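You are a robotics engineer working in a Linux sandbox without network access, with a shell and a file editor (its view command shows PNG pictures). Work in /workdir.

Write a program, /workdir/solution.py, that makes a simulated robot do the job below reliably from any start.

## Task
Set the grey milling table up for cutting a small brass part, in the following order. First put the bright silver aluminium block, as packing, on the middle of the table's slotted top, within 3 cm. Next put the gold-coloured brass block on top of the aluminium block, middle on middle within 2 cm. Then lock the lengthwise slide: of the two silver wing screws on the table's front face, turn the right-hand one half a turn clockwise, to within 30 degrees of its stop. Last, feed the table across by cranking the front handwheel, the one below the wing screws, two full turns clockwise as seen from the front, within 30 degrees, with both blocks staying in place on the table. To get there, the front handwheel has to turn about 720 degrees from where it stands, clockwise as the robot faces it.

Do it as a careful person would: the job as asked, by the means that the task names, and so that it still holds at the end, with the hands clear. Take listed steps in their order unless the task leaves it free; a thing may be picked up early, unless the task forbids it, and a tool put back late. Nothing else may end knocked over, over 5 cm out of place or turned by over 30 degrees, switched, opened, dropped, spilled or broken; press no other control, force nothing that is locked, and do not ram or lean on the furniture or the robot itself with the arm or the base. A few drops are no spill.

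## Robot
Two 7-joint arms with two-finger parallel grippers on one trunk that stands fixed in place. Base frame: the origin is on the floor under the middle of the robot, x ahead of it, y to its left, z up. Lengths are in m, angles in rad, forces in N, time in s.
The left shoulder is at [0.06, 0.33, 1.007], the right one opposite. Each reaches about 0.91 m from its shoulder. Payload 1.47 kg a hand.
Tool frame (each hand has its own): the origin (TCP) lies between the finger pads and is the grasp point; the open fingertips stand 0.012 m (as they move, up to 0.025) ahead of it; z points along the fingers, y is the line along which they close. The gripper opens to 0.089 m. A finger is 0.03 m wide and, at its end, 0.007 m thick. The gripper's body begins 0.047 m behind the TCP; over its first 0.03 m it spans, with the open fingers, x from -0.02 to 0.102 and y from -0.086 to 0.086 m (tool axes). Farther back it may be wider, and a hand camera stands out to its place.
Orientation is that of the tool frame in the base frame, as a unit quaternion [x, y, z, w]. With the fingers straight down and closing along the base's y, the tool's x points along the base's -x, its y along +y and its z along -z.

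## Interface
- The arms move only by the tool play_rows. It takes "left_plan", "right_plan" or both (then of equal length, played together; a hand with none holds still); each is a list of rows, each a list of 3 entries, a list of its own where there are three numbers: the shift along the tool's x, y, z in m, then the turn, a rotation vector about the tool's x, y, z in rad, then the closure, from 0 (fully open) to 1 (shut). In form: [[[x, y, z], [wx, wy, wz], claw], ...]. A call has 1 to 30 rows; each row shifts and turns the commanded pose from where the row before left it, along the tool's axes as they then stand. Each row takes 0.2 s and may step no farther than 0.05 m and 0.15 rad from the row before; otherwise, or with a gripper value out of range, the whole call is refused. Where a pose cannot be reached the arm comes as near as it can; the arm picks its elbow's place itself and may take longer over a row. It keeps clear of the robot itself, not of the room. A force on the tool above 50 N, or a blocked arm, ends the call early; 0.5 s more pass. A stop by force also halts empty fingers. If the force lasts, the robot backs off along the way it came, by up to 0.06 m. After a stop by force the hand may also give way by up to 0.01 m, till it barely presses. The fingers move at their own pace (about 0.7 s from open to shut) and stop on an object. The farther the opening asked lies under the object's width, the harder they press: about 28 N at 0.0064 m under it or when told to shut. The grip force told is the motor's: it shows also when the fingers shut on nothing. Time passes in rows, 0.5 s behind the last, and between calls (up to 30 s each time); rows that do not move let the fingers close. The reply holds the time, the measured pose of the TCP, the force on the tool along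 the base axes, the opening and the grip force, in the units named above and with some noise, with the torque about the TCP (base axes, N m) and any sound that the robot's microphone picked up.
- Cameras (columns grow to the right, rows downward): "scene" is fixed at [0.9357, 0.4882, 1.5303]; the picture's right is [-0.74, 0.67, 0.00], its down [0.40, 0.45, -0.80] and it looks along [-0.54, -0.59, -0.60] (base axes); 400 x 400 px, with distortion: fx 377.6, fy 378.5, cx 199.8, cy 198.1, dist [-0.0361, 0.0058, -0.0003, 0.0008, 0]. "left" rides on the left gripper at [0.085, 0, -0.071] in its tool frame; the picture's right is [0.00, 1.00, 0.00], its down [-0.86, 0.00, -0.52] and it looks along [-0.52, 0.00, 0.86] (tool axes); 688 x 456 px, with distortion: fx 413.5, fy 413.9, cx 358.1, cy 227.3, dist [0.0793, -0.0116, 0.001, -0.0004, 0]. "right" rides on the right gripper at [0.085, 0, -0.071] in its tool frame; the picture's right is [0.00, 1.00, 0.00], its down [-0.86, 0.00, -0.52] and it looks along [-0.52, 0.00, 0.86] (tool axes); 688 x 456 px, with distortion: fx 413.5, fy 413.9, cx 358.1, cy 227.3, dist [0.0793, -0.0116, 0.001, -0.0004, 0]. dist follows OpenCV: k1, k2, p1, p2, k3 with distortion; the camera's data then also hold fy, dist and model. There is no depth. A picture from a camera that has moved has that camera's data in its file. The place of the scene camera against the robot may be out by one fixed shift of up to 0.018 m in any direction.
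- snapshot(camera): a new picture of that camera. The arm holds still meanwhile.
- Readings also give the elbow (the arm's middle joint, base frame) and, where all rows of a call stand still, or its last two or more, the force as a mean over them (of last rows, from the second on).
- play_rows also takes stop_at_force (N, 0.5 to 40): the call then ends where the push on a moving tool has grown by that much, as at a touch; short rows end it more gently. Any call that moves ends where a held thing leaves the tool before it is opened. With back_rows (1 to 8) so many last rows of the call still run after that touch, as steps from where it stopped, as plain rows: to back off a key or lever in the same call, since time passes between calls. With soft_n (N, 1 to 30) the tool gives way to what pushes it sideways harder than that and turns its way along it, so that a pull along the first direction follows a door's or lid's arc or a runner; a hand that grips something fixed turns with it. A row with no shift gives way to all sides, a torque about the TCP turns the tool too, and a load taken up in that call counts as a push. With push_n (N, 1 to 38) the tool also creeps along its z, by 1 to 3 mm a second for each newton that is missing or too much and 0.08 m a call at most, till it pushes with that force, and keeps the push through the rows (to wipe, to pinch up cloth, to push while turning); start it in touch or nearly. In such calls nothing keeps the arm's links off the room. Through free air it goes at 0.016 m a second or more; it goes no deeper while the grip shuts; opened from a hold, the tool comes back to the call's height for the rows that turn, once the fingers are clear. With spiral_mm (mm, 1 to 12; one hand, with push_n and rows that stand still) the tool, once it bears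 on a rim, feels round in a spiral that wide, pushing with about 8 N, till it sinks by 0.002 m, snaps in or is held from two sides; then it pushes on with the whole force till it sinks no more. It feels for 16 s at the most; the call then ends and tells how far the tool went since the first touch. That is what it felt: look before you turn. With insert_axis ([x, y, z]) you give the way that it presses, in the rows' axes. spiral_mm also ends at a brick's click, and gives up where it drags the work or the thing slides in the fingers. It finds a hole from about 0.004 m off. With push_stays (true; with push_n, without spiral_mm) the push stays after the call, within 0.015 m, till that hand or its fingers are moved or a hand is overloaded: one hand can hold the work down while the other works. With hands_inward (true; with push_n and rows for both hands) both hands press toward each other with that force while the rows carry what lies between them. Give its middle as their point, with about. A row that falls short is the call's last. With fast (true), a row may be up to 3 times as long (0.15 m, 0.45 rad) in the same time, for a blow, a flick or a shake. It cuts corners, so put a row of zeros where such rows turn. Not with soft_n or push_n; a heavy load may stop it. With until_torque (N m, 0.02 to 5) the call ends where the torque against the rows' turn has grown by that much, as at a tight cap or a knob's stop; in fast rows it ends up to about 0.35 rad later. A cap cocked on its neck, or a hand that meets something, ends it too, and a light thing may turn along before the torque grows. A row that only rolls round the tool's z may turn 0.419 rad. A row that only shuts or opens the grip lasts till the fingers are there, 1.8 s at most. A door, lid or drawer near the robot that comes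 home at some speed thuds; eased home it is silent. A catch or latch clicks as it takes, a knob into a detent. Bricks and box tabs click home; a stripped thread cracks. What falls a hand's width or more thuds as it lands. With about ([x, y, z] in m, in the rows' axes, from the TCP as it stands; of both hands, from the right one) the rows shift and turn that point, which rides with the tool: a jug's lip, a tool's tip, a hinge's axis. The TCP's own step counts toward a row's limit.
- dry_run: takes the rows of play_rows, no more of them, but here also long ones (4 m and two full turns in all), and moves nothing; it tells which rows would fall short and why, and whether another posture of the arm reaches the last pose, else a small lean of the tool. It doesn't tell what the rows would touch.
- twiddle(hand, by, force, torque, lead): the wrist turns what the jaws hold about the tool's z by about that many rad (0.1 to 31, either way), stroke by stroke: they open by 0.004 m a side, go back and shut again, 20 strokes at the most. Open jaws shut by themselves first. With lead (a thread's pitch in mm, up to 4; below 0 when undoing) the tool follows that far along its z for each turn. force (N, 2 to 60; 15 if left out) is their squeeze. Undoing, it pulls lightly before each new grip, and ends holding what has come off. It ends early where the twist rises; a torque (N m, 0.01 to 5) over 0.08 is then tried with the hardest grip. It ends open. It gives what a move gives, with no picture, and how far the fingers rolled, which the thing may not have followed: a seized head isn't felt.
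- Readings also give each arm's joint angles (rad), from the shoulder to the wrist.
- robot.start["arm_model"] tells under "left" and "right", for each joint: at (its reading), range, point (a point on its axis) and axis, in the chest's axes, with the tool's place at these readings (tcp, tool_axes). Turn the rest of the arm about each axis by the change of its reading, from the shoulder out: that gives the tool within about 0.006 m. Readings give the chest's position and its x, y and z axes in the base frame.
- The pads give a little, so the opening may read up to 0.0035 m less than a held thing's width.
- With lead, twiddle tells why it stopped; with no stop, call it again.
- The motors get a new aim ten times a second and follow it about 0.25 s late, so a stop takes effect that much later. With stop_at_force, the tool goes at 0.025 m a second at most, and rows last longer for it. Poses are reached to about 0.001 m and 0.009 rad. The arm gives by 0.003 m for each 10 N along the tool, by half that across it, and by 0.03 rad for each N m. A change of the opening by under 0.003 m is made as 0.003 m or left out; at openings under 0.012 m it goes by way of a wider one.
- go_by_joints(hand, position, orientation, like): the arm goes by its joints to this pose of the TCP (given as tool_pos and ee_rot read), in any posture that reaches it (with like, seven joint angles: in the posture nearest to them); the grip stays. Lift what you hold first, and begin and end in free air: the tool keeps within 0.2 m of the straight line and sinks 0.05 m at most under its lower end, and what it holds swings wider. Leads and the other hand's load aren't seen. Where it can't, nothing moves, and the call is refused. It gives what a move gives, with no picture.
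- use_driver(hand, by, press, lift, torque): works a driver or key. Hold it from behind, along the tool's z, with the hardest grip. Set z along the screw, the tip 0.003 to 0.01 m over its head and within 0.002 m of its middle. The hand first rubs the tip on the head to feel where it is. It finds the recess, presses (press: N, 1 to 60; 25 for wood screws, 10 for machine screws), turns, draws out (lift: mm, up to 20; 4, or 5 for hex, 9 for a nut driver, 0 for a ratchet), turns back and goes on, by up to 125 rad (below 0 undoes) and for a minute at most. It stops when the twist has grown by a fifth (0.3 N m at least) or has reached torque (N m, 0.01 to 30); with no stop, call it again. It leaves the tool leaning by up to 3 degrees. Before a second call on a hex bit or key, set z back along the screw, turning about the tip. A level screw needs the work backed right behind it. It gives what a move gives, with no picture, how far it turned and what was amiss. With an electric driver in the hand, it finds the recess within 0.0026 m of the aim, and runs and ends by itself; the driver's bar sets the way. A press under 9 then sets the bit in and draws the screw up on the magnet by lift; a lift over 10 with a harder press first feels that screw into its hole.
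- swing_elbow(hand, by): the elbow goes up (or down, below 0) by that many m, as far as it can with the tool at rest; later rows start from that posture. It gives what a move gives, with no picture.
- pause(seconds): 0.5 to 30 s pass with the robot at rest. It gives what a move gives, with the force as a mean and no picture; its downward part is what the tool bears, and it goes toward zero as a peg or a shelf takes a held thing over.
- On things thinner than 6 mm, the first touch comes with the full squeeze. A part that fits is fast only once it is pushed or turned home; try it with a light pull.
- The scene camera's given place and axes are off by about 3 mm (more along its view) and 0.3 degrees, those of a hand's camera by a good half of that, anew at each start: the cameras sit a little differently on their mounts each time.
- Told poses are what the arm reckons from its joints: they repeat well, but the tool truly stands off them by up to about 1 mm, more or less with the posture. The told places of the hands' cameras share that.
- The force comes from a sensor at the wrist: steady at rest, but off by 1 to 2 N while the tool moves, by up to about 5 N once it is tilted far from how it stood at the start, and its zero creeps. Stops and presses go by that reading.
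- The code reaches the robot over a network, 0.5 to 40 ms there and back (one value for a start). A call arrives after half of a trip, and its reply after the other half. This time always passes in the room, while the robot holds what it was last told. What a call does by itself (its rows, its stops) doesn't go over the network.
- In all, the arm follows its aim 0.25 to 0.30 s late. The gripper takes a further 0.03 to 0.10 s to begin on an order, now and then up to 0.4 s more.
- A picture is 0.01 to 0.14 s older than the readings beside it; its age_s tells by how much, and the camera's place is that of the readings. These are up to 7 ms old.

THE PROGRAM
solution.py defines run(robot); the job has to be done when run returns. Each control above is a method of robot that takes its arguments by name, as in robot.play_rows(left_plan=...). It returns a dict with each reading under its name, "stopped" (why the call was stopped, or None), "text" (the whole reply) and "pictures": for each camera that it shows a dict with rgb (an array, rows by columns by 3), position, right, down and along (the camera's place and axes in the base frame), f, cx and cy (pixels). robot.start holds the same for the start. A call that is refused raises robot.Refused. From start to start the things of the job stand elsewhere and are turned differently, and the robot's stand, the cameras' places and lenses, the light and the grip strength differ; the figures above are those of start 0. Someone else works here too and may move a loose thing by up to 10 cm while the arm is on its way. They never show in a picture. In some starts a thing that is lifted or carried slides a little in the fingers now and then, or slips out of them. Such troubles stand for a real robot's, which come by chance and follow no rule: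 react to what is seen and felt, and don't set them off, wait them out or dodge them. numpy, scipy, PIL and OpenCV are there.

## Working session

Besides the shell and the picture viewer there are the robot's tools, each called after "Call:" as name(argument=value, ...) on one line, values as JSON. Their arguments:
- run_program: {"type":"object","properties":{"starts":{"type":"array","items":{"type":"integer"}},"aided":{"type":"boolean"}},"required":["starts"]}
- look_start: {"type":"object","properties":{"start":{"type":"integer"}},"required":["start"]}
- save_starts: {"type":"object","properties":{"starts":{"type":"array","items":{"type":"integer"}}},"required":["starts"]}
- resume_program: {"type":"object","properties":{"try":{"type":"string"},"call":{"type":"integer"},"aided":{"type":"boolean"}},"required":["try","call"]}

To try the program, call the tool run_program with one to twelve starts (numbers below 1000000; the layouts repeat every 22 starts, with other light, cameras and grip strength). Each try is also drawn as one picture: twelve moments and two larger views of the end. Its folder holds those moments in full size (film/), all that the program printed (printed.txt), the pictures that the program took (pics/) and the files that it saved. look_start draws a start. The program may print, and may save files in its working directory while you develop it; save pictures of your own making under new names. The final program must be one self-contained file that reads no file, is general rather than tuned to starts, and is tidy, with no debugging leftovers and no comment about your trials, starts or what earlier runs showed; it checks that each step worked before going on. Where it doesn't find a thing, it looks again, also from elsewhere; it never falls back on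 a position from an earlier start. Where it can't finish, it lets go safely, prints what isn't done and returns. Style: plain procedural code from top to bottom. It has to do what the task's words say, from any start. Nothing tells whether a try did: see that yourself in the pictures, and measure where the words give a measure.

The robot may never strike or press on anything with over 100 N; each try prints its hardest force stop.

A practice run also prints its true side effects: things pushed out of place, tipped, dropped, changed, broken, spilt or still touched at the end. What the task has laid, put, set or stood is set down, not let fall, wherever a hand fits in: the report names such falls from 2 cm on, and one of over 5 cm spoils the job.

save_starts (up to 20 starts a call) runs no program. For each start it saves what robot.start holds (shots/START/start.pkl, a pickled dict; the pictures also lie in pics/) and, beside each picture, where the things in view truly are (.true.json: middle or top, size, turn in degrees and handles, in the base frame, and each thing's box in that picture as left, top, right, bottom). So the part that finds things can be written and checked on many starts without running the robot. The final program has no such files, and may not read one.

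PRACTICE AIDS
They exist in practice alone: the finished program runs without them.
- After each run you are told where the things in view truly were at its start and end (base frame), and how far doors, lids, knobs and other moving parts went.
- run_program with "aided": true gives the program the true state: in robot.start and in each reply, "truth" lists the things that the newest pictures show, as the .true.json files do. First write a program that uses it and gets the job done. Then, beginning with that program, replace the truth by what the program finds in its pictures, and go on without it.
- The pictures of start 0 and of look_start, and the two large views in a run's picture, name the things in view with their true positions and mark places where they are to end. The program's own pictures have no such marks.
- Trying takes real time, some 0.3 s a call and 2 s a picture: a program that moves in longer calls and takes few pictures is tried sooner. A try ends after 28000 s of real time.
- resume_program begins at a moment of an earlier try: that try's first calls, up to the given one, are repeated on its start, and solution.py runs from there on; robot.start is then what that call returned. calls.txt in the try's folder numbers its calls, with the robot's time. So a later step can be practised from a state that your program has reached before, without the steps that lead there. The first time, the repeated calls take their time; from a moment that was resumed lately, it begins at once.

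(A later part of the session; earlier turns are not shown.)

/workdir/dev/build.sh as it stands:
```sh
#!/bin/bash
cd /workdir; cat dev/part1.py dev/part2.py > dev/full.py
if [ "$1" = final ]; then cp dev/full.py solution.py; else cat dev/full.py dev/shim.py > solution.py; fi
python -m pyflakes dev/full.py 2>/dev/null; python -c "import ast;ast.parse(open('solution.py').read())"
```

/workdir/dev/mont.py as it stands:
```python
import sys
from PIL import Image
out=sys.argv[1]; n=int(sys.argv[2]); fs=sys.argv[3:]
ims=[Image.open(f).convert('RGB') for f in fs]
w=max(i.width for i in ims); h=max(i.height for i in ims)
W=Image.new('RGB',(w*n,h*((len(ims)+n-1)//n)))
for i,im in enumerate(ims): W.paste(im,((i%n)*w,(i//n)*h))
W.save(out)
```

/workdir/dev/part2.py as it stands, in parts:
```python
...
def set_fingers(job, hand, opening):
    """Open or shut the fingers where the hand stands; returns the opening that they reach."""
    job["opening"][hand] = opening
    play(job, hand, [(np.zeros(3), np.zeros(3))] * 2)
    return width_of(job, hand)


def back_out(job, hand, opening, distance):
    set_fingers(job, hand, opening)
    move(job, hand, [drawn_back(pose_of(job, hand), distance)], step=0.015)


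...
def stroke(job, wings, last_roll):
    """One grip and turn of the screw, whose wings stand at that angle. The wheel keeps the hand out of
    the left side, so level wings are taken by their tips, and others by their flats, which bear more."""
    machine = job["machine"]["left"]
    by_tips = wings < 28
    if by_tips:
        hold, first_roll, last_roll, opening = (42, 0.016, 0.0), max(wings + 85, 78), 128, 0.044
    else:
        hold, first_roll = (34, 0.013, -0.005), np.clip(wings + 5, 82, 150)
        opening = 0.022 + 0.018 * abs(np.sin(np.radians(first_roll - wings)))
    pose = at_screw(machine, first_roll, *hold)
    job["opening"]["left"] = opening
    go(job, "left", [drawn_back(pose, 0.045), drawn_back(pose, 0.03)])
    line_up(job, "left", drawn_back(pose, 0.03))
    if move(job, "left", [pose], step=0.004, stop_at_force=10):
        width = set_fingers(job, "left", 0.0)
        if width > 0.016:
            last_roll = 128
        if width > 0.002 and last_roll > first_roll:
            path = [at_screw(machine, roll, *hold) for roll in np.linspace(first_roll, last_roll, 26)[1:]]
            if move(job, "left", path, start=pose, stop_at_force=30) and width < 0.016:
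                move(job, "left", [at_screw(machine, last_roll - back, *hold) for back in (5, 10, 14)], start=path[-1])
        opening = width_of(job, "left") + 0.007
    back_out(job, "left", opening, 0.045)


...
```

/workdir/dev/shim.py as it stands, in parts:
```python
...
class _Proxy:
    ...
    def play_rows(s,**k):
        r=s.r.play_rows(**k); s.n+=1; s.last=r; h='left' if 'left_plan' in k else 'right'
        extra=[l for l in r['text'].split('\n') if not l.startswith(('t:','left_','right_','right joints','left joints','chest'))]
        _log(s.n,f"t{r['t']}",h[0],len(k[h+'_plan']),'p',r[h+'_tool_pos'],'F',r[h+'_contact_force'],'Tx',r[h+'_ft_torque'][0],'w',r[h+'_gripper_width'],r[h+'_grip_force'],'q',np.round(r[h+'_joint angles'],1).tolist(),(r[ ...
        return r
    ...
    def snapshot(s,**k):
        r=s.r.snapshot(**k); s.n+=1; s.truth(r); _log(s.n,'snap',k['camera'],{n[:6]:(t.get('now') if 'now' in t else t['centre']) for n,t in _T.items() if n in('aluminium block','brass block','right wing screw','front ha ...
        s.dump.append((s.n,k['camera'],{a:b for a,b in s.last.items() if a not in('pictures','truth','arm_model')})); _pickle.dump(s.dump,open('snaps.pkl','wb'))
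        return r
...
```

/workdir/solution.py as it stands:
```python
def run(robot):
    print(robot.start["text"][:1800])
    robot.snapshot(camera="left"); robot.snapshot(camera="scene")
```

Call:
resume_program(try="026_start2014", call=91)

```text
start 2014: the program ran to its end; ended at 148 s after 2 calls; force stops 1, the hardest at 50 N; side effects: none; picture: runs/027_start2014/film.png
truly, at the start (base frame, m): aluminium block middle [0.592, -0.17, 0.895], turned -114.0 degrees; slotted table top top [0.765, 0.047, 1.012], turned -90.0 degrees; brass block middle [0.579, -0.046, 0.892], turned -90.0 degrees; right wing screw middle [0.664, 0.009, 0.981], turned to 0.0 degrees (shut 0.0, open 180.0); front handwheel middle [0.597, 0.061, 0.946], turned to -0.1 degrees (shut 0.0, open 360.0); front handwheel grip middle [0.554, 0.092, 0.934], turned to 0.0 degrees (shut 0.0, open 360.0); steel bush middle [0.56, -0.26, 0.895], turned -90.0 degrees; left wing screw middle [0.664, 0.1, 0.981], turned to 0.0 degrees (shut 0.0, open 180.0)
truly, at the end (base frame, m): aluminium block middle [0.765, 0.047, 1.027], turned -62.0 degrees; slotted table top top [0.765, 0.047, 1.012], turned -90.0 degrees; brass block middle [0.764, 0.048, 1.055], turned -152.0 degrees; right wing screw middle [0.664, 0.009, 0.981], turned to 76.1 degrees (shut 0.0, open 180.0); front handwheel middle [0.597, 0.061, 0.946], turned to -0.1 degrees (shut 0.0, open 360.0); left wing screw middle [0.664, 0.1, 0.981], turned to 0.0 degrees (shut 0.0, open 180.0); long board middle [0.688, 0.004, 0.897], turned -90.0 degrees; slotted table middle [0.765, 0.039, 0.995], slid to -0.0 (shut -0.095, open 0.115); cross slide table middle [0.743, 0.055, 0.94], turned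 -90.0 degrees; saddle middle [0.764, 0.055, 0.966], slid to -0.0 (shut -0.025, open 0.075); mitred board middle [0.776, 0.082, 0.897], turned -90.0 degrees; end handwheel middle [0.765, -0.228, 0.989], turned to 0.0 degrees (shut 0.0, open 360.0); wide bench drawer middle [0.691, -0.168, 0.768], slid to 0.0 (shut 0.0, open 0.3); steel bush middle [0.56, -0.26, 0.895], turned -90.0 degrees; end handwheel grip middle [0.782, -0.271, 0.962], turned to 0.0 degrees (shut 0.0, open 360.0); small engine muffler middle [0.565, -0.482, 0.903], turned -118.0 degrees
truly, parts that move: right wing screw turns from 0 (shut) to 180 (open) degrees: 0 at the start, 0 to 76.1 on the way, 76.1 at the end; front handwheel turns from 0 (shut) to 360 (open) degrees: -0.1 at the start, -0.1 to -0.1 on the way, -0.1 at the end; front handwheel grip turns from 0 (shut) to 360 (open) degrees: 0 at the start, 0 to 0 on the way, -0 at the end; left wing screw turns from 0 (shut) to 180 (open) degrees: 0 at the start, 0 to 0 on the way, 0 at the end; short bolt's clamp plate slides from 0 (shut) to 66 (open) mm: 11 at the start, 11 to 11 on the way, 11 at the end; end handwheel turns from 0 (shut) to 360 (open) degrees: 0 at the start, 0 to 0 on the way, 0 at the end; slotted table slides from -95 (shut) to 115 (open) mm: -0 at the start, -0 to -0 on the way, -0 at the end; saddle slides from -25 (shut) to 75 (open) mm: -0 at the start, -0 to -0 on the way, -0 at the end
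t: 147.5
left_tool_pos: [0.646, 0.0098, 0.9898]
left_ee_rot: [0.88, 0.031, 0.471, 0.06]
left_contact_force: [0.4, -0.6, -0.6]
left_mean force: [1.49, -0.71, -0.81]
left_ft_torque: [0.03, -0.05, 0.06]
left_gripper_width: 0.0213
left_grip_force: 0.0
left_joint angles: [0.579, 0.286, -0.065, 1.901, -1.524, 0.34, 1.944]
left_elbow: [0.1731, 0.2599, 1.273]
right_tool_pos: [0.3808, -0.4503, 1.229]
right_ee_rot: [0.94, 0.0, 0.342, -0.001]
right_contact_force: [0.5, 0.2, 0.0]
right_mean force: [0.3, 0.15, -0.22]
right_ft_torque: [0.01, 0.0, -0.04]
right_gripper_width: 0.0884
right_grip_force: 0.1
right_joint angles: [-2.36, 1.204, 2.649, 2.199, -0.735, 1.377, 0.305]
right_elbow: [-0.1049, -0.5289, 1.155]
left joints allow a turn about the tool's z of: [4.887, -1.047]
chest position: [-0.0001, -0.0001, 1.007]
chest axes: [[1.0, 0.0, 0.0], [0.0, 1.0, 0.0], [0.0, 0.0, 1.0]]
stops so far: 1, the hardest at 50 N
stopped in row 1 (left hand): the force on the tool passed its limit at 50 N (the readings are from after the stop); the commanded pose is now the measured one
```

```bash
cd /workdir && dev/build.sh final; ls runs/027_start2014/pics | tail -8; P=runs/026_start2014/pics; python dev/mont.py /tmp/m.png 2 $P/089_left.png $P/093_left.png $P/103_left.png $P/107_left.png $(ls runs/027_start2014/pics/*_left.png | tail -1) $P/121_left.png; grep -h " l " runs/025_start1017/log.txt | sed -n 5,30p | cut -c1-170
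```

```text
113_left.json
113_left.png
114_scene.json
114_scene.png
73 t124.5 l 7 p [0.5322, 0.0302, 1.0157] F [2.2, -1.3, 1.2] Tx 0.02 w 0.0888 0.0 q [0.6, -0.0, 0.2, 2.3, -2.0, 0.8, 2.4]  
76 t127.8 l 6 p [0.6219, 0.0186, 1.0187] F [1.2, -0.7, 1.4] Tx 0.08 w 0.0436 0.0 q [0.4, 0.2, 0.1, 2.0, -1.1, 0.3, 1.5]  
77 t128.6 l 1 p [0.6214, 0.018, 1.0176] F [1.1, -0.5, 1.3] Tx 0.07 w 0.0436 0.0 q [0.4, 0.2, 0.1, 2.0, -1.0, 0.3, 1.5]  
78 t130.8 l 8 p [0.6443, 0.0135, 0.9979] F [1.2, -0.7, 1.7] Tx 0.09 w 0.0436 0.2 q [0.4, 0.3, 0.0, 1.9, -1.1, 0.2, 1.6]  
79 t131.9 l 2 p [0.644, 0.0132, 0.9978] F [2.0, -1.6, 2.5] Tx 0.05 w 0.0324 26.7 q [0.4, 0.3, 0.0, 1.9, -1.1, 0.2, 1.6]  
80 t137.6 l 25 p [0.6443, -0.0007, 0.9948] F [4.1, -2.3, -0.7] Tx 0.09 w 0.0324 26.9 q [0.7, 0.5, 0.1, 1.6, -1.2, 1.1, 1.1]  
81 t138.5 l 2 p [0.6433, -0.0006, 0.9949] F [1.2, -1.0, -0.5] Tx 0.09 w 0.0392 0.0 q [0.7, 0.5, 0.1, 1.6, -1.2, 1.1, 1.1]  
82 t139.8 l 3 p [0.6095, -0.0187, 1.0182] F [1.1, -1.0, -0.4] Tx 0.09 w 0.0392 0.1 q [0.8, 0.4, 0.1, 1.6, -1.2, 1.2, 1.1]  
83 t140.8 l 2 p [0.5635, -0.023, 1.0351] F [1.5, -0.8, -1.2] Tx 0.11 w 0.0392 0.1 q [0.8, 0.4, 0.1, 1.7, -1.2, 1.3, 1.1]  
86 t143.9 l 7 p [0.5302, 0.0305, 1.0139] F [2.0, -1.2, 1.1] Tx 0.01 w 0.0392 0.0 q [0.7, -0.0, 0.0, 2.4, -2.0, 0.8, 2.4]  
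89 t146.7 l 4 p [0.6213, 0.0152, 1.0079] F [1.3, -0.8, 1.4] Tx 0.05 w 0.0344 0.1 q [0.6, 0.2, -0.1, 2.0, -1.5, 0.4, 1.9]  
90 t147.4 l 1 p [0.6192, 0.0138, 1.0065] F [1.1, -0.8, 1.4] Tx 0.06 w 0.0344 0.1 q [0.6, 0.2, -0.1, 2.0, -1.5, 0.4, 1.9]  
91 t148.2 l 1 p [0.6202, 0.0135, 1.008] F [1.6, -0.7, 1.2] Tx 0.05 w 0.0344 0.1 q [0.6, 0.2, -0.1, 2.0, -1.5, 0.4, 1.9]  
92 t150.3 l 8 p [0.6453, 0.0118, 0.9898] F [1.4, -0.8, 1.3] Tx 0.05 w 0.0344 0.0 q [0.6, 0.3, -0.1, 1.9, -1.5, 0.3, 1.9]  
93 t151.7 l 2 p [0.6455, 0.0105, 0.9893] F [4.0, -3.4, 1.4] Tx 0.04 w 0.0116 26.9 q [0.6, 0.3, -0.1, 1.9, -1.5, 0.3, 1.9]  
94 t157.2 l 25 p [0.646, -0.0048, 0.9824] F [11.4, -11.2, -0.9] Tx -1.06 w 0.0132 26.7 q [0.9, 0.7, -0.1, 1.5, -1.6, 1.4, 0.7]  
95 t158.4 l 3 p [0.6457, -0.0032, 0.9843] F [8.8, -8.5, -0.8] Tx 0.1 w 0.0112 27.5 q [0.9, 0.7, -0.1, 1.6, -1.5, 1.4, 0.8]  
96 t159.9 l 2 p [0.6458, -0.0031, 0.985] F [2.5, -1.2, 1.4] Tx 0.11 w 0.0176 0.0 q [0.9, 0.7, -0.1, 1.6, -1.5, 1.4, 0.8]  
97 t161.3 l 4 p [0.6069, -0.0229, 0.9886] F [2.1, -1.1, -0.9] Tx 0.05 w 0.0184 0.0 q [1.0, 0.6, -0.0, 1.6, -1.5, 1.4, 0.8]  
98 t163.0 l 5 p [0.5629, -0.0232, 1.0364] F [1.4, -1.1, -0.7] Tx 0.09 w 0.0184 0.0 q [0.9, 0.4, 0.1, 1.7, -1.2, 1.3, 1.1]  
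101 t166.1 l 7 p [0.5308, 0.0307, 1.0139] F [2.2, -1.7, 1.6] Tx 0.02 w 0.0184 0.0 q [0.8, -0.0, -0.0, 2.4, -2.0, 0.8, 2.4]  
104 t169.5 l 7 p [0.4802, 0.0628, 1.0616] F [0.9, 0.0, 0.6] Tx 0.0 w 0.0888 0.0 q [0.9, -0.2, -0.2, 2.2, -0.5, 0.8, 1.0]  
107 t172.4 l 6 p [0.4238, 0.0639, 0.996] F [1.4, -1.0, 1.4] Tx 0.03 w 0.0888 0.0 q [0.7, -0.4, 0.2, 2.7, -1.7, 0.8, 2.2]  
110 t175.2 l 5 p [0.509, 0.0935, 0.9669] F [0.9, -0.9, 1.5] Tx 0.06 w 0.0356 0.0 q [0.6, -0.2, -0.1, 2.4, -1.4, 0.4, 1.7]  
111 t175.9 l 1 p [0.5093, 0.0941, 0.9657] F [0.9, -0.7, 0.9] Tx 0.05 w 0.0356 0.0 q [0.6, -0.2, -0.1, 2.4, -1.4, 0.4, 1.7]  
112 t178.1 l 8 p [0.5395, 0.0942, 0.9385] F [1.1, -0.8, 1.1] Tx 0.05 w 0.0356 0.0 q [0.6, -0.0, -0.1, 2.4, -1.5, 0.3, 1.8]  
```

View /tmp/m.png

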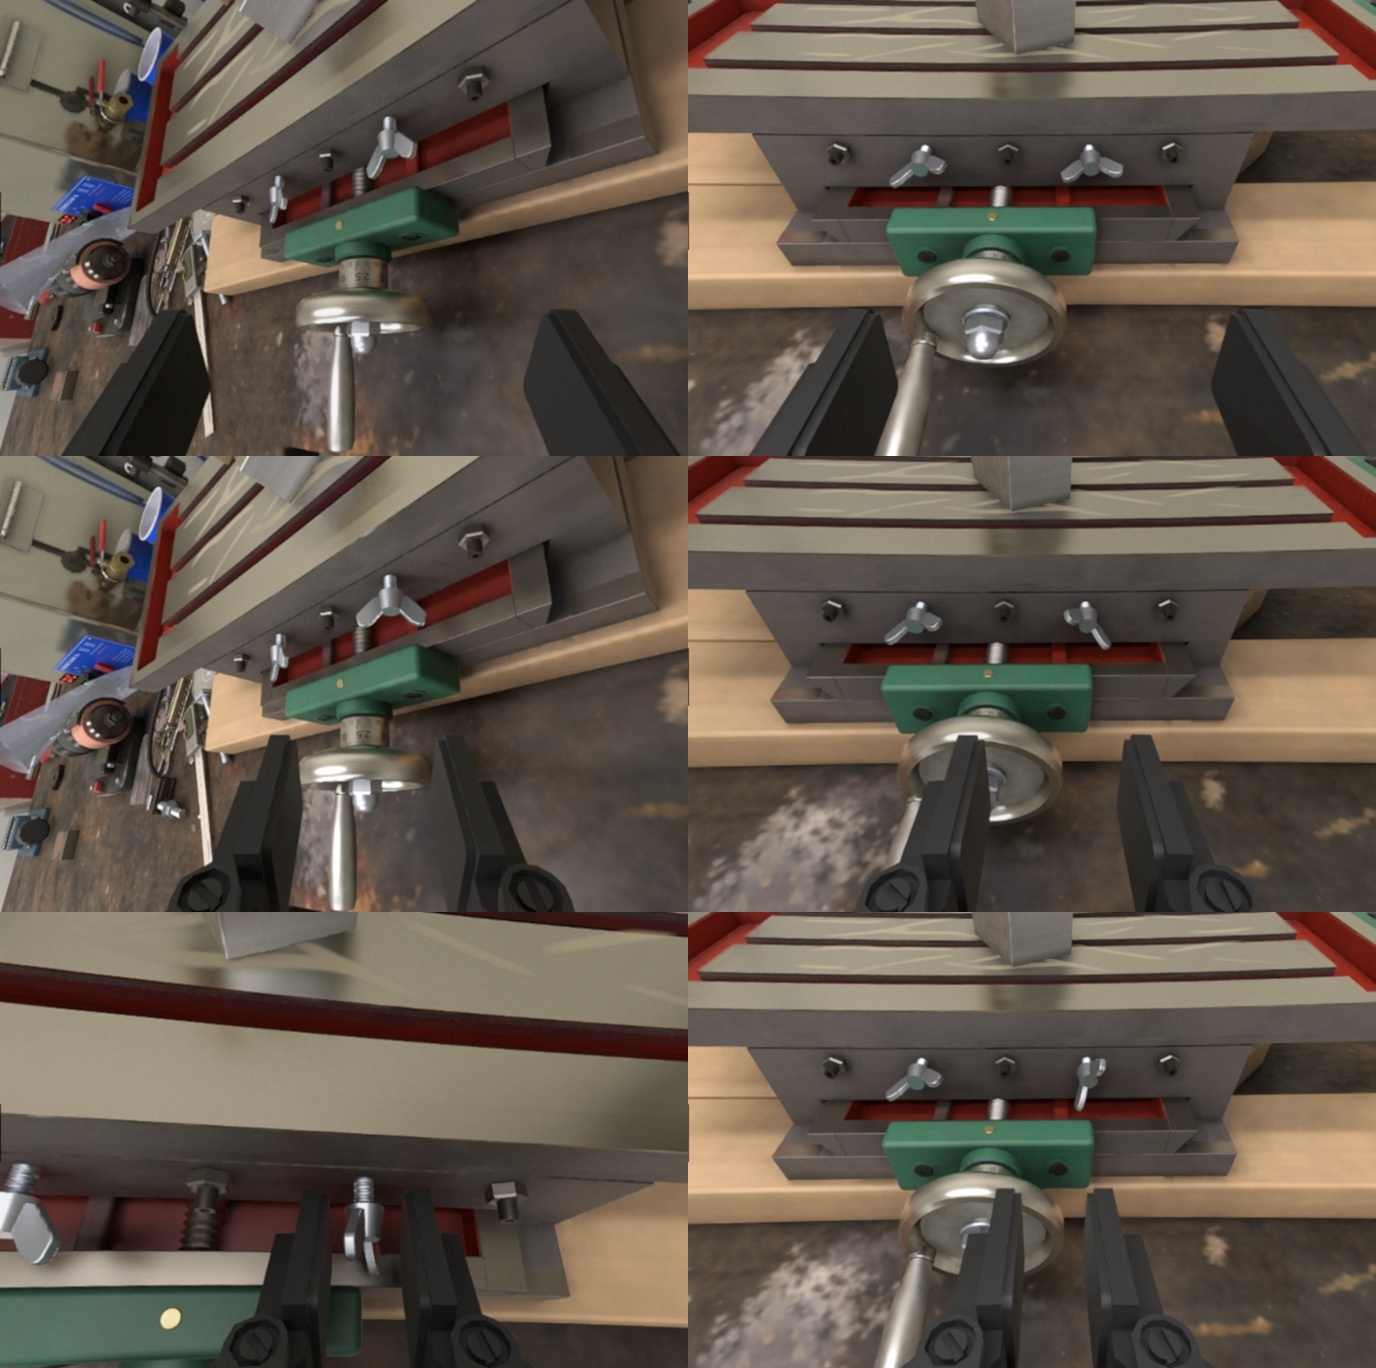

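```bash
cd /workdir && cat > solution.py <<'EOF'
def run(robot):
    r=robot.start
    def show(r): print(r['left_tool_pos'],r['left_contact_force'],r['left_ft_torque'],r['left_gripper_width'],r['left_grip_force'],(r['stopped'] or '')[:70])
    show(r); robot.snapshot(camera="left")
    for w in (0.030,0.027,0.024,0.021,0.018,0.015,0.012,0.0):
        r=robot.play_rows(left_plan=[[[0,0,0],[0,0,0],1-w/0.0889]]*2); show(r); robot.snapshot(camera="left")
EOF
grep -l "coned\|at_screw" dev/*.py
```

```text
dev/full.py
dev/part2.py
```

Call:
resume_program(try="026_start2014", call=90)

```text
start 2014: the program ran to its end; ended at 155 s after 17 calls; force stops 0; side effects: x lock is still touched; picture: runs/028_start2014/film.png
truly, at the start (base frame, m): aluminium block middle [0.592, -0.17, 0.895], turned -114.0 degrees; slotted table top top [0.765, 0.047, 1.012], turned -90.0 degrees; brass block middle [0.579, -0.046, 0.892], turned -90.0 degrees; right wing screw middle [0.664, 0.009, 0.981], turned to 0.0 degrees (shut 0.0, open 180.0); front handwheel middle [0.597, 0.061, 0.946], turned to -0.1 degrees (shut 0.0, open 360.0); front handwheel grip middle [0.554, 0.092, 0.934], turned to 0.0 degrees (shut 0.0, open 360.0); steel bush middle [0.56, -0.26, 0.895], turned -90.0 degrees; left wing screw middle [0.664, 0.1, 0.981], turned to 0.0 degrees (shut 0.0, open 180.0)
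truly, at the end (base frame, m): aluminium block middle [0.765, 0.047, 1.027], turned -62.0 degrees; slotted table top top [0.765, 0.047, 1.012], turned -90.0 degrees; brass block middle [0.764, 0.048, 1.055], turned -152.0 degrees; right wing screw middle [0.664, 0.009, 0.981], turned to 75.3 degrees (shut 0.0, open 180.0); front handwheel middle [0.597, 0.061, 0.946], turned to -0.1 degrees (shut 0.0, open 360.0); left wing screw middle [0.664, 0.1, 0.981], turned to 0.0 degrees (shut 0.0, open 180.0); long board middle [0.688, 0.004, 0.897], turned -90.0 degrees; slotted table middle [0.765, 0.038, 0.995], slid to -0.0 (shut -0.095, open 0.115); cross slide table middle [0.743, 0.055, 0.94], turned -90.0 degrees; saddle middle [0.764, 0.055, 0.966], slid to -0.0 (shut -0.025, open 0.075); mitred board middle [0.776, 0.082, 0.897], turned -90.0 degrees; end handwheel middle [0.765, -0.228, 0.989], turned to 0.0 degrees (shut 0.0, open 360.0); wide bench drawer middle [0.691, -0.168, 0.768], slid to 0.0 (shut 0.0, open 0.3); steel bush middle [0.56, -0.26, 0.895], turned -90.0 degrees; end handwheel grip middle [0.783, -0.272, 0.962], turned to 0.0 degrees (shut 0.0, open 360.0); small engine muffler middle [0.565, -0.482, 0.903], turned -118.0 degrees
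truly, parts that move: right wing screw turns from 0 (shut) to 180 (open) degrees: 0 at the start, 0 to 75.3 on the way, 75.3 at the end; front handwheel turns from 0 (shut) to 360 (open) degrees: -0.1 at the start, -0.1 to -0.1 on the way, -0.1 at the end; front handwheel grip turns from 0 (shut) to 360 (open) degrees: 0 at the start, 0 to 0 on the way, -0 at the end; left wing screw turns from 0 (shut) to 180 (open) degrees: 0 at the start, 0 to 0 on the way, 0 at the end; short bolt's clamp plate slides from 0 (shut) to 66 (open) mm: 11 at the start, 11 to 11 on the way, 11 at the end; end handwheel turns from 0 (shut) to 360 (open) degrees: 0 at the start, 0 to 0 on the way, 0 at the end; slotted table slides from -95 (shut) to 115 (open) mm: -0 at the start, -0 to -0 on the way, -0 at the end; saddle slides from -25 (shut) to 75 (open) mm: -0 at the start, -0 to -0 on the way, -0 at the end
[0.6458, 0.0093, 0.9899] [0.5, -0.4, 0.3] [0.04, -0.05, 0.05] 0.0332 0.1 
[0.6458, 0.0093, 0.9898] [0.5, -0.5, -0.7] [0.03, -0.04, 0.04] 0.0304 0.1 
[0.6458, 0.0093, 0.9897] [0.4, -0.5, -0.6] [0.02, -0.04, 0.05] 0.0272 0.1 
[0.6458, 0.0098, 0.9897] [0.5, -0.2, -0.5] [0.01, -0.02, 0.04] 0.0245 0.1 
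[0.6453, 0.0101, 0.99] [0.1, -0.5, -0.7] [0.03, -0.08, 0.05] 0.0213 0.0 
[0.6453, 0.0101, 0.99] [0.2, -0.4, -0.7] [0.01, -0.07, 0.04] 0.0184 0.1 
[0.6454, 0.0103, 0.99] [0.3, 0.1, -0.9] [0.02, -0.07, 0.06] 0.0156 0.2 
[0.6461, 0.0102, 0.9899] [1.3, 1.0, -0.8] [0.01, -0.08, 0.07] 0.0128 0.7 
[0.6459, 0.0104, 0.9897] [1.5, 1.7, -0.8] [0.06, -0.11, 0.15] 0.0116 27.5
```

```bash
cd /workdir && python - <<'EOF'
p='dev/part2.py'; s=open(p).read()
old='''def back_out(job, hand, opening, distance):
'''
new='''def ease_shut(job, hand):
    """Shut the fingers in small steps, so that they do not strike a fixed thing; the opening that they reach."""
    for opening in np.arange(job["opening"][hand] - 0.004, 0.012, -0.004):
        if set_fingers(job, hand, opening) > opening + 0.002:
            break
    return set_fingers(job, hand, 0.0)


def back_out(job, hand, opening, distance):
'''
assert old in s
s=s.replace(old,new)
old='''        width = set_fingers(job, "left", 0.0)
        if width > 0.016:
'''
new='''        width = ease_shut(job, "left")
        if width > 0.016:
'''
assert old in s
s=s.replace(old,new)
open(p,'w').write(s)
EOF
dev/build.sh
```

```text
(no output)
```

Call:
run_program(starts=[2014,2010])

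```text
start 2014: the program ran to its end; ended at 228 s after 142 calls; force stops 0; side effects: none; picture: runs/029_start2014/film.png
truly, at the start (base frame, m): aluminium block middle [0.592, -0.17, 0.895], turned -114.0 degrees; slotted table top top [0.765, 0.047, 1.012], turned -90.0 degrees; brass block middle [0.579, -0.046, 0.892], turned -90.0 degrees; right wing screw middle [0.664, 0.009, 0.981], turned to 0.0 degrees (shut 0.0, open 180.0); front handwheel middle [0.597, 0.061, 0.946], turned to -0.1 degrees (shut 0.0, open 360.0); front handwheel grip middle [0.554, 0.092, 0.934], turned to 0.0 degrees (shut 0.0, open 360.0); steel bush middle [0.56, -0.26, 0.895], turned -90.0 degrees; left wing screw middle [0.664, 0.1, 0.981], turned to 0.0 degrees (shut 0.0, open 180.0)
truly, at the end (base frame, m): aluminium block middle [0.769, 0.045, 1.027], turned -62.0 degrees; slotted table top top [0.77, 0.047, 1.012], turned -90.0 degrees; brass block middle [0.772, 0.046, 1.054], turned -152.0 degrees; right wing screw middle [0.669, 0.009, 0.981], turned to 165.1 degrees (shut 0.0, open 180.0); front handwheel middle [0.597, 0.061, 0.946], turned to 715.5 degrees (shut 0.0, open 360.0); small engine muffler middle [0.565, -0.482, 0.903], turned -118.0 degrees; flange nut middle [0.589, 0.45, 0.89], turned 77.0 degrees; short clamp bolt middle [0.593, 0.466, 0.891], turned 77.0 degrees; short bolt's clamp plate middle [0.61, 0.481, 0.892], slid to 0.011 (shut 0.0, open 0.066); digital caliper middle [0.611, 0.403, 0.884], turned -156.0 degrees; steel bush middle [0.56, -0.26, 0.895], turned -90.0 degrees
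truly, parts that move: right wing screw turns from 0 (shut) to 180 (open) degrees: 0 at the start, 0 to 165.1 on the way, 165.1 at the end; front handwheel turns from 0 (shut) to 360 (open) degrees: -0.1 at the start, -0.4 to 715.5 on the way, 715.5 at the end; front handwheel grip turns from 0 (shut) to 360 (open) degrees: 0 at the start, -0.6 to 716 on the way, 716 at the end; left wing screw turns from 0 (shut) to 180 (open) degrees: 0 at the start, 0 to 0 on the way, 0 at the end; short bolt's clamp plate slides from 0 (shut) to 66 (open) mm: 11 at the start, 11 to 11 on the way, 11 at the end; end handwheel turns from 0 (shut) to 360 (open) degrees: 0 at the start, 0 to 0.1 on the way, 0.1 at the end; slotted table slides from -95 (shut) to 115 (open) mm: -0 at the start, -0 to -0 on the way, -0 at the end; saddle slides from -25 (shut) to 75 (open) mm: -0 at the start, -0 to 6 on the way, 6 at the end
Blocks stacked: aluminium 2 mm off the table's middle, brass 3 mm off the aluminium's.
Right wing screw turned by 165 degrees.
Front wheel turned by 716 degrees.
Blocks stacked: aluminium 2 mm off the table's middle, brass 3 mm off the aluminium's.

start 2010: the program ran to its end; ended at 230 s after 144 calls; force stops 0; side effects: none; picture: runs/029_start2010/film.png
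truly, at the start (base frame, m): aluminium block middle [0.496, -0.211, 0.895], turned -5.0 degrees; slotted table top top [0.715, -0.003, 1.012], turned -90.0 degrees; brass block middle [0.51, -0.11, 0.892], turned -90.0 degrees; right wing screw middle [0.613, -0.041, 0.981], turned to 0.0 degrees (shut 0.0, open 180.0); front handwheel middle [0.547, 0.011, 0.946], turned to -0.1 degrees (shut 0.0, open 360.0); front handwheel grip middle [0.504, 0.042, 0.934], turned to 0.0 degrees (shut 0.0, open 360.0); left wing screw middle [0.614, 0.05, 0.981], turned to 0.0 degrees (shut 0.0, open 180.0); steel bush middle [0.51, -0.31, 0.895], turned -90.0 degrees; long board middle [0.637, -0.046, 0.897], turned -90.0 degrees; end handwheel middle [0.714, -0.278, 0.989], turned to 0.0 degrees (shut 0.0, open 360.0); slotted table middle [0.715, -0.011, 0.995], slid to -0.0 (shut -0.095, open 0.115); saddle middle [0.714, 0.005, 0.966], slid to -0.0 (shut -0.025, open 0.075)
truly, at the end (base frame, m): aluminium block middle [0.721, -0.004, 1.027], turned 26.0 degrees; slotted table top top [0.721, -0.003, 1.012], turned -90.0 degrees; brass block middle [0.721, -0.003, 1.054], turned -63.0 degrees; right wing screw middle [0.619, -0.04, 0.981], turned to 160.9 degrees (shut 0.0, open 180.0); front handwheel middle [0.547, 0.012, 0.946], turned to 718.8 degrees (shut 0.0, open 360.0); small engine muffler middle [0.515, -0.532, 0.903], turned -118.0 degrees; flange nut middle [0.539, 0.4, 0.89], turned 77.0 degrees; short clamp bolt middle [0.543, 0.416, 0.891], turned 77.0 degrees; steel bush middle [0.51, -0.31, 0.895], turned -90.0 degrees; digital caliper middle [0.561, 0.353, 0.884], turned -156.0 degrees; caliper slider middle [0.636, 0.375, 0.889], slid to 0.0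 (shut 0.0, open 0.15); flange nut middle [0.62, 0.298, 0.895], turned -70.0 degrees; long bolt's clamp plate middle [0.629, 0.301, 0.897], slid to 0.0328 (shut 0.0, open 0.076); long clamp bolt middle [0.627, 0.3, 0.896], turned -70.0 degrees; end handwheel middle [0.72, -0.278, 0.989], turned to 0.1 degrees (shut 0.0, open 360.0)
truly, parts that move: right wing screw turns from 0 (shut) to 180 (open) degrees: 0 at the start, 0 to 160.9 on the way, 160.9 at the end; front handwheel turns from 0 (shut) to 360 (open) degrees: -0.1 at the start, -0.2 to 718.8 on the way, 718.8 at the end; front handwheel grip turns from 0 (shut) to 360 (open) degrees: 0 at the start, 0 to 718.5 on the way, 718.5 at the end; left wing screw turns from 0 (shut) to 180 (open) degrees: 0 at the start, 0 to 0 on the way, 0 at the end; end handwheel turns from 0 (shut) to 360 (open) degrees: 0 at the start, 0 to 0.1 on the way, 0.1 at the end; slotted table slides from -95 (shut) to 115 (open) mm: -0 at the start, -0 to -0 on the way, -0 at the end; saddle slides from -25 (shut) to 75 (open) mm: -0 at the start, -0 to 6 on the way, 6 at the end; short bolt's clamp plate slides from 0 (shut) to 66 (open) mm: 11 at the start, 11 to 11 on the way, 11 at the end
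Blocks stacked: aluminium 0 mm off the table's middle, brass 0 mm off the aluminium's.
Right wing screw turned by 162 degrees.
Front wheel turned by 719 degrees.
Blocks stacked: aluminium 1 mm off the table's middle, brass 0 mm off the aluminium's.
```

```bash
cd /workdir && python dev/sum.py 029; for s in 2014 2010; do grep -h " l \|wing_angle" runs/029_start$s/log.txt | sed -n 7,36p | cut -c1-150; echo; done
```

```text
029_start2010 q6min 0.4 Fb.70 Fa.78 Ha.76 F- Fa.76 Fb.70 Hb.78 Ra.70 Fb.65 Pa.83 w172/0.83 w40/0.78 w154/0.77 c339/0.75 c338/0.76 Fb.66 Pa.84
029_start2014 q6min 0.3 Fb.73 Fa.77 Ha.85 F- Fa.70 Fb.73 Hb.78 Ra.68 Fb.71 Pa.86 w171/0.82 w42/0.79 w156/0.78 c338/0.75 c334/0.76 Fb.71 Pa.86
76 t123.7 l 6 p [0.6231, 0.0166, 1.0193] F [-0.1, -0.6, 0.1] Tx 0.04 w 0.0444 0.0 q [0.5, 0.2, 0.0, 2.0, -1.0, 0.3, 1.5]  
77 t124.4 l 1 p [0.6239, 0.0165, 1.0159] F [0.3, -0.5, -0.4] Tx 0.02 w 0.0444 0.0 q [0.5, 0.2, 0.0, 2.0, -1.0, 0.3, 1.5]  
78 t125.1 l 1 p [0.6229, 0.0167, 1.0181] F [0.6, -0.2, -0.3] Tx 0.01 w 0.0444 0.0 q [0.5, 0.2, 0.0, 2.0, -1.0, 0.3, 1.5]  
79 t127.2 l 8 p [0.6451, 0.0129, 0.9979] F [0.4, -0.3, -0.5] Tx 0.0 w 0.0444 0.0 q [0.5, 0.3, -0.0, 1.9, -1.1, 0.3, 1.6]  
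80 t128.4 l 2 p [0.6452, 0.0129, 0.9979] F [0.5, -0.2, -0.5] Tx 0.01 w 0.0405 0.0 q [0.5, 0.3, -0.0, 1.9, -1.1, 0.3, 1.5]  
81 t129.3 l 2 p [0.6452, 0.0129, 0.9979] F [0.6, -0.2, -0.5] Tx 0.01 w 0.0364 0.1 q [0.5, 0.3, -0.0, 1.9, -1.1, 0.3, 1.5]  
82 t130.4 l 2 p [0.6451, 0.0126, 0.998] F [0.5, -0.7, -0.4] Tx -0.01 w 0.0325 0.6 q [0.5, 0.3, -0.0, 1.9, -1.1, 0.3, 1.5]  
83 t131.6 l 2 p [0.6451, 0.0126, 0.998] F [0.3, -0.5, -0.5] Tx 0.01 w 0.0325 16.6 q [0.5, 0.3, -0.0, 1.9, -1.1, 0.3, 1.5]  
84 t132.5 l 2 p [0.6451, 0.0126, 0.998] F [0.3, -0.3, -0.4] Tx 0.01 w 0.0325 27.3 q [0.5, 0.3, -0.0, 1.9, -1.1, 0.3, 1.5]  
85 t138.1 l 25 p [0.6453, -0.0009, 0.9947] F [-1.0, 2.2, 0.0] Tx 0.08 w 0.0325 27.3 q [0.8, 0.5, 0.0, 1.6, -1.2, 1.1, 1.1]  
86 t139.2 l 2 p [0.645, -0.0016, 0.9945] F [0.2, -0.6, -0.5] Tx 0.06 w 0.0393 0.1 q [0.8, 0.5, 0.0, 1.6, -1.2, 1.1, 1.1]  
87 t140.3 l 3 p [0.612, -0.0198, 1.018] F [0.1, -0.3, -0.4] Tx 0.04 w 0.0393 0.1 q [0.8, 0.4, 0.1, 1.6, -1.2, 1.2, 1.1]  
88 t141.2 l 2 p [0.5636, -0.025, 1.0353] F [0.2, -0.4, -0.8] Tx 0.08 w 0.0393 0.1 q [0.9, 0.4, 0.1, 1.7, -1.2, 1.3, 1.1]  
91 t144.3 l 7 p [0.5328, 0.029, 1.014] F [0.6, -0.7, -0.7] Tx 0.01 w 0.0393 0.0 q [0.8, -0.0, 0.0, 2.3, -2.0, 0.8, 2.4]  
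  > wing_angle  42.0 0.789 (0.0s)
94 t147.1 l 4 p [0.6209, 0.0129, 1.0066] F [0.4, -0.4, -0.6] Tx 0.01 w 0.0332 0.1 q [0.6, 0.2, -0.1, 2.0, -1.5, 0.4, 1.9]  
95 t149.2 l 8 p [0.646, 0.0102, 0.9902] F [1.0, -0.4, 1.0] Tx 0.06 w 0.0332 0.1 q [0.6, 0.3, -0.1, 1.9, -1.5, 0.3, 1.9]  
96 t150.2 l 2 p [0.646, 0.0102, 0.99] F [0.7, -0.1, 0.0] Tx 0.03 w 0.0292 0.1 q [0.6, 0.3, -0.1, 1.9, -1.5, 0.3, 1.9]  
97 t151.1 l 2 p [0.6459, 0.01, 0.9898] F [0.4, -0.3, -0.4] Tx 0.01 w 0.0252 0.0 q [0.6, 0.3, -0.1, 1.9, -1.5, 0.3, 1.9]  
98 t152.5 l 2 p [0.6456, 0.0093, 0.9896] F [0.3, -0.5, -0.4] Tx 0.02 w 0.0216 0.0 q [0.6, 0.3, -0.1, 1.9, -1.5, 0.3, 1.9]  
99 t153.7 l 2 p [0.6456, 0.0094, 0.9896] F [0.2, -0.5, -0.5] Tx 0.02 w 0.0177 0.0 q [0.6, 0.3, -0.1, 1.9, -1.5, 0.3, 1.9]  
100 t154.6 l 2 p [0.6459, 0.0102, 0.9898] F [0.2, 1.3, -0.4] Tx 0.02 w 0.0139 1.1 q [0.6, 0.3, -0.1, 1.9, -1.5, 0.3, 1.9]  
101 t155.7 l 2 p [0.6459, 0.0104, 0.9898] F [0.4, 0.8, -0.4] Tx 0.01 w 0.0116 27.7 q [0.6, 0.3, -0.1, 1.9, -1.5, 0.3, 1.9]  
102 t161.3 l 25 p [0.6464, -0.0055, 0.9827] F [7.2, -6.0, -0.1] Tx -0.93 w 0.0133 27.6 q [1.0, 0.7, -0.1, 1.5, -1.6, 1.4, 0.7]  
103 t162.4 l 3 p [0.6463, -0.0039, 0.9846] F [4.1, -4.1, 1.5] Tx 0.17 w 0.0112 28.3 q [0.9, 0.7, -0.1, 1.6, -1.5, 1.3, 0.8]  
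104 t164.0 l 2 p [0.6462, -0.0041, 0.9854] F [0.3, -1.0, 2.3] Tx 0.04 w 0.018 0.1 q [0.9, 0.7, -0.1, 1.6, -1.5, 1.3, 0.8]  
105 t165.1 l 3 p [0.6089, -0.0248, 0.9896] F [0.2, -0.9, -0.2] Tx 0.02 w 0.0184 0.2 q [1.0, 0.6, -0.1, 1.6, -1.5, 1.4, 0.8]  
106 t166.6 l 5 p [0.5635, -0.0252, 1.0346] F [-0.2, -0.7, -0.5] Tx 0.07 w 0.0184 0.1 q [0.9, 0.4, 0.0, 1.7, -1.2, 1.3, 1.1]  
109 t169.7 l 7 p [0.5318, 0.0298, 1.0141] F [0.3, -0.5, -0.5] Tx 0.0 w 0.0184 0.1 q [0.8, -0.0, -0.1, 2.3, -2.0, 0.8, 2.4]  
  > wing_angle  156.0 0.7774 (0.0s)

76 t121.4 l 6 p [0.5734, -0.0329, 1.0196] F [-0.6, 0.7, 0.0] Tx -0.09 w 0.0436 0.1 q [0.4, 0.1, 0.3, 2.0, -1.1, 0.4, 1.7]  
77 t122.1 l 1 p [0.5725, -0.032, 1.018] F [-0.4, 0.5, 0.0] Tx -0.06 w 0.0436 0.0 q [0.4, 0.1, 0.3, 2.0, -1.1, 0.4, 1.7]  
78 t122.9 l 1 p [0.5731, -0.0329, 1.018] F [-0.4, 0.6, 0.1] Tx -0.07 w 0.0436 0.0 q [0.4, 0.1, 0.3, 2.0, -1.1, 0.4, 1.7]  
79 t125.0 l 8 p [0.5951, -0.0372, 0.9983] F [-0.5, 0.3, 0.1] Tx -0.04 w 0.0436 0.2 q [0.4, 0.2, 0.3, 1.9, -1.2, 0.4, 1.7]  
80 t125.9 l 2 p [0.5951, -0.0371, 0.9983] F [-0.4, 0.5, 0.1] Tx -0.05 w 0.0396 0.0 q [0.4, 0.2, 0.3, 2.0, -1.2, 0.4, 1.7]  
81 t126.9 l 2 p [0.5951, -0.0371, 0.9982] F [-0.4, 0.5, 0.1] Tx -0.05 w 0.0356 0.0 q [0.4, 0.2, 0.3, 2.0, -1.2, 0.4, 1.7]  
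82 t127.8 l 2 p [0.5952, -0.0367, 0.9981] F [-0.6, 1.3, -0.3] Tx -0.02 w 0.0323 1.9 q [0.4, 0.2, 0.3, 2.0, -1.2, 0.4, 1.7]  
83 t129.5 l 2 p [0.5952, -0.0367, 0.9981] F [-0.7, 0.6, 0.1] Tx 0.0 w 0.0323 20.7 q [0.4, 0.2, 0.3, 2.0, -1.2, 0.4, 1.7]  
84 t130.4 l 2 p [0.5952, -0.0367, 0.9981] F [-0.4, 0.5, 0.0] Tx -0.04 w 0.0323 20.2 q [0.4, 0.2, 0.3, 2.0, -1.2, 0.4, 1.7]  
85 t135.9 l 25 p [0.5956, -0.0511, 0.995] F [-0.6, -0.6, -0.1] Tx -0.07 w 0.0323 20.0 q [0.7, 0.5, 0.3, 1.5, -1.3, 1.3, 1.1]  
86 t137.1 l 2 p [0.5956, -0.0511, 0.995] F [-0.3, 0.4, -0.1] Tx -0.03 w 0.0392 0.0 q [0.7, 0.5, 0.3, 1.5, -1.3, 1.3, 1.1]  
87 t138.2 l 3 p [0.562, -0.0693, 1.0196] F [0.2, 0.2, -0.2] Tx -0.01 w 0.0392 0.1 q [0.7, 0.5, 0.3, 1.5, -1.2, 1.4, 1.1]  
88 t139.2 l 2 p [0.5135, -0.0738, 1.0362] F [0.1, 0.5, -0.3] Tx -0.01 w 0.0392 0.0 q [0.8, 0.4, 0.4, 1.6, -1.2, 1.5, 1.1]  
91 t142.2 l 7 p [0.4831, -0.0201, 1.0154] F [-0.9, 0.5, -0.4] Tx -0.02 w 0.0392 0.1 q [0.7, -0.0, 0.3, 2.3, -1.8, 1.0, 2.3]  
  > wing_angle  40.5 0.7843 (0.0s)
94 t144.8 l 4 p [0.5719, -0.0363, 1.0089] F [-0.6, 0.6, 0.2] Tx -0.06 w 0.0343 0.1 q [0.5, 0.2, 0.2, 2.0, -1.5, 0.5, 2.0]  
95 t145.5 l 1 p [0.5705, -0.0361, 1.0078] F [-0.5, 0.8, 0.0] Tx -0.07 w 0.0343 0.2 q [0.5, 0.2, 0.2, 2.0, -1.5, 0.5, 2.0]  
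96 t146.3 l 1 p [0.5711, -0.0369, 1.0079] F [-0.5, 0.7, 0.0] Tx -0.07 w 0.0343 0.2 q [0.5, 0.2, 0.2, 2.0, -1.4, 0.5, 2.0]  
97 t148.4 l 8 p [0.5959, -0.0388, 0.9914] F [-0.5, 0.7, -0.2] Tx -0.08 w 0.0343 0.0 q [0.5, 0.2, 0.2, 2.0, -1.5, 0.5, 2.0]  
98 t149.5 l 2 p [0.5955, -0.0388, 0.9916] F [-0.5, 0.6, -0.3] Tx -0.06 w 0.0304 0.1 q [0.5, 0.2, 0.2, 1.9, -1.5, 0.5, 2.0]  
99 t150.7 l 2 p [0.5955, -0.0388, 0.9916] F [-0.4, 0.7, -0.2] Tx -0.07 w 0.0264 0.1 q [0.5, 0.2, 0.2, 1.9, -1.5, 0.5, 2.0]  
100 t156.4 l 2 p [0.5955, -0.0391, 0.9917] F [-0.8, -0.4, -0.2] Tx -0.1 w 0.0229 1.5 q [0.5, 0.2, 0.2, 1.9, -1.5, 0.5, 2.0]  
101 t157.8 l 2 p [0.5953, -0.0387, 0.9922] F [-0.6, 0.6, -0.2] Tx -0.06 w 0.018 0.1 q [0.5, 0.2, 0.2, 2.0, -1.5, 0.5, 2.0]  
102 t158.9 l 2 p [0.5953, -0.0387, 0.9922] F [-0.5, 0.6, -0.1] Tx -0.06 w 0.0141 0.1 q [0.5, 0.2, 0.2, 2.0, -1.5, 0.5, 2.0]  
103 t160.0 l 2 p [0.5953, -0.0387, 0.9921] F [-0.6, 0.5, -0.2] Tx -0.05 w 0.0117 20.6 q [0.5, 0.2, 0.2, 2.0, -1.5, 0.5, 2.0]  
104 t165.6 l 25 p [0.5945, -0.0556, 0.9823] F [4.2, -10.0, -0.6] Tx -0.75 w 0.0152 20.8 q [1.0, 0.8, 0.1, 1.5, -1.6, 1.6, 0.7]  
105 t166.7 l 3 p [0.5944, -0.0536, 0.9843] F [1.3, -7.7, -0.4] Tx -0.08 w 0.0117 21.4 q [0.9, 0.7, 0.2, 1.5, -1.5, 1.6, 0.8]  
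106 t168.2 l 2 p [0.5948, -0.0535, 0.985] F [0.1, 0.9, 1.7] Tx 0.08 w 0.018 0.0 q [0.9, 0.7, 0.2, 1.5, -1.5, 1.6, 0.8]  
107 t169.4 l 3 p [0.5582, -0.0738, 0.9905] F [-0.1, 0.3, -0.3] Tx 0.01 w 0.0185 0.0 q [0.9, 0.7, 0.2, 1.5, -1.5, 1.6, 0.8]  
108 t170.9 l 5 p [0.5139, -0.0738, 1.0366] F [0.0, 0.3, -0.6] Tx 0.01 w 0.0185 0.1 q [0.9, 0.4, 0.3, 1.6, -1.2, 1.5, 1.1]  
```

```bash
cd /workdir && dev/build.sh final && md5sum solution.py && awk 'length>120' solution.py | wc -l
```

```text
f61165d1340ec94c760f47b6078ef072  solution.py
0
```

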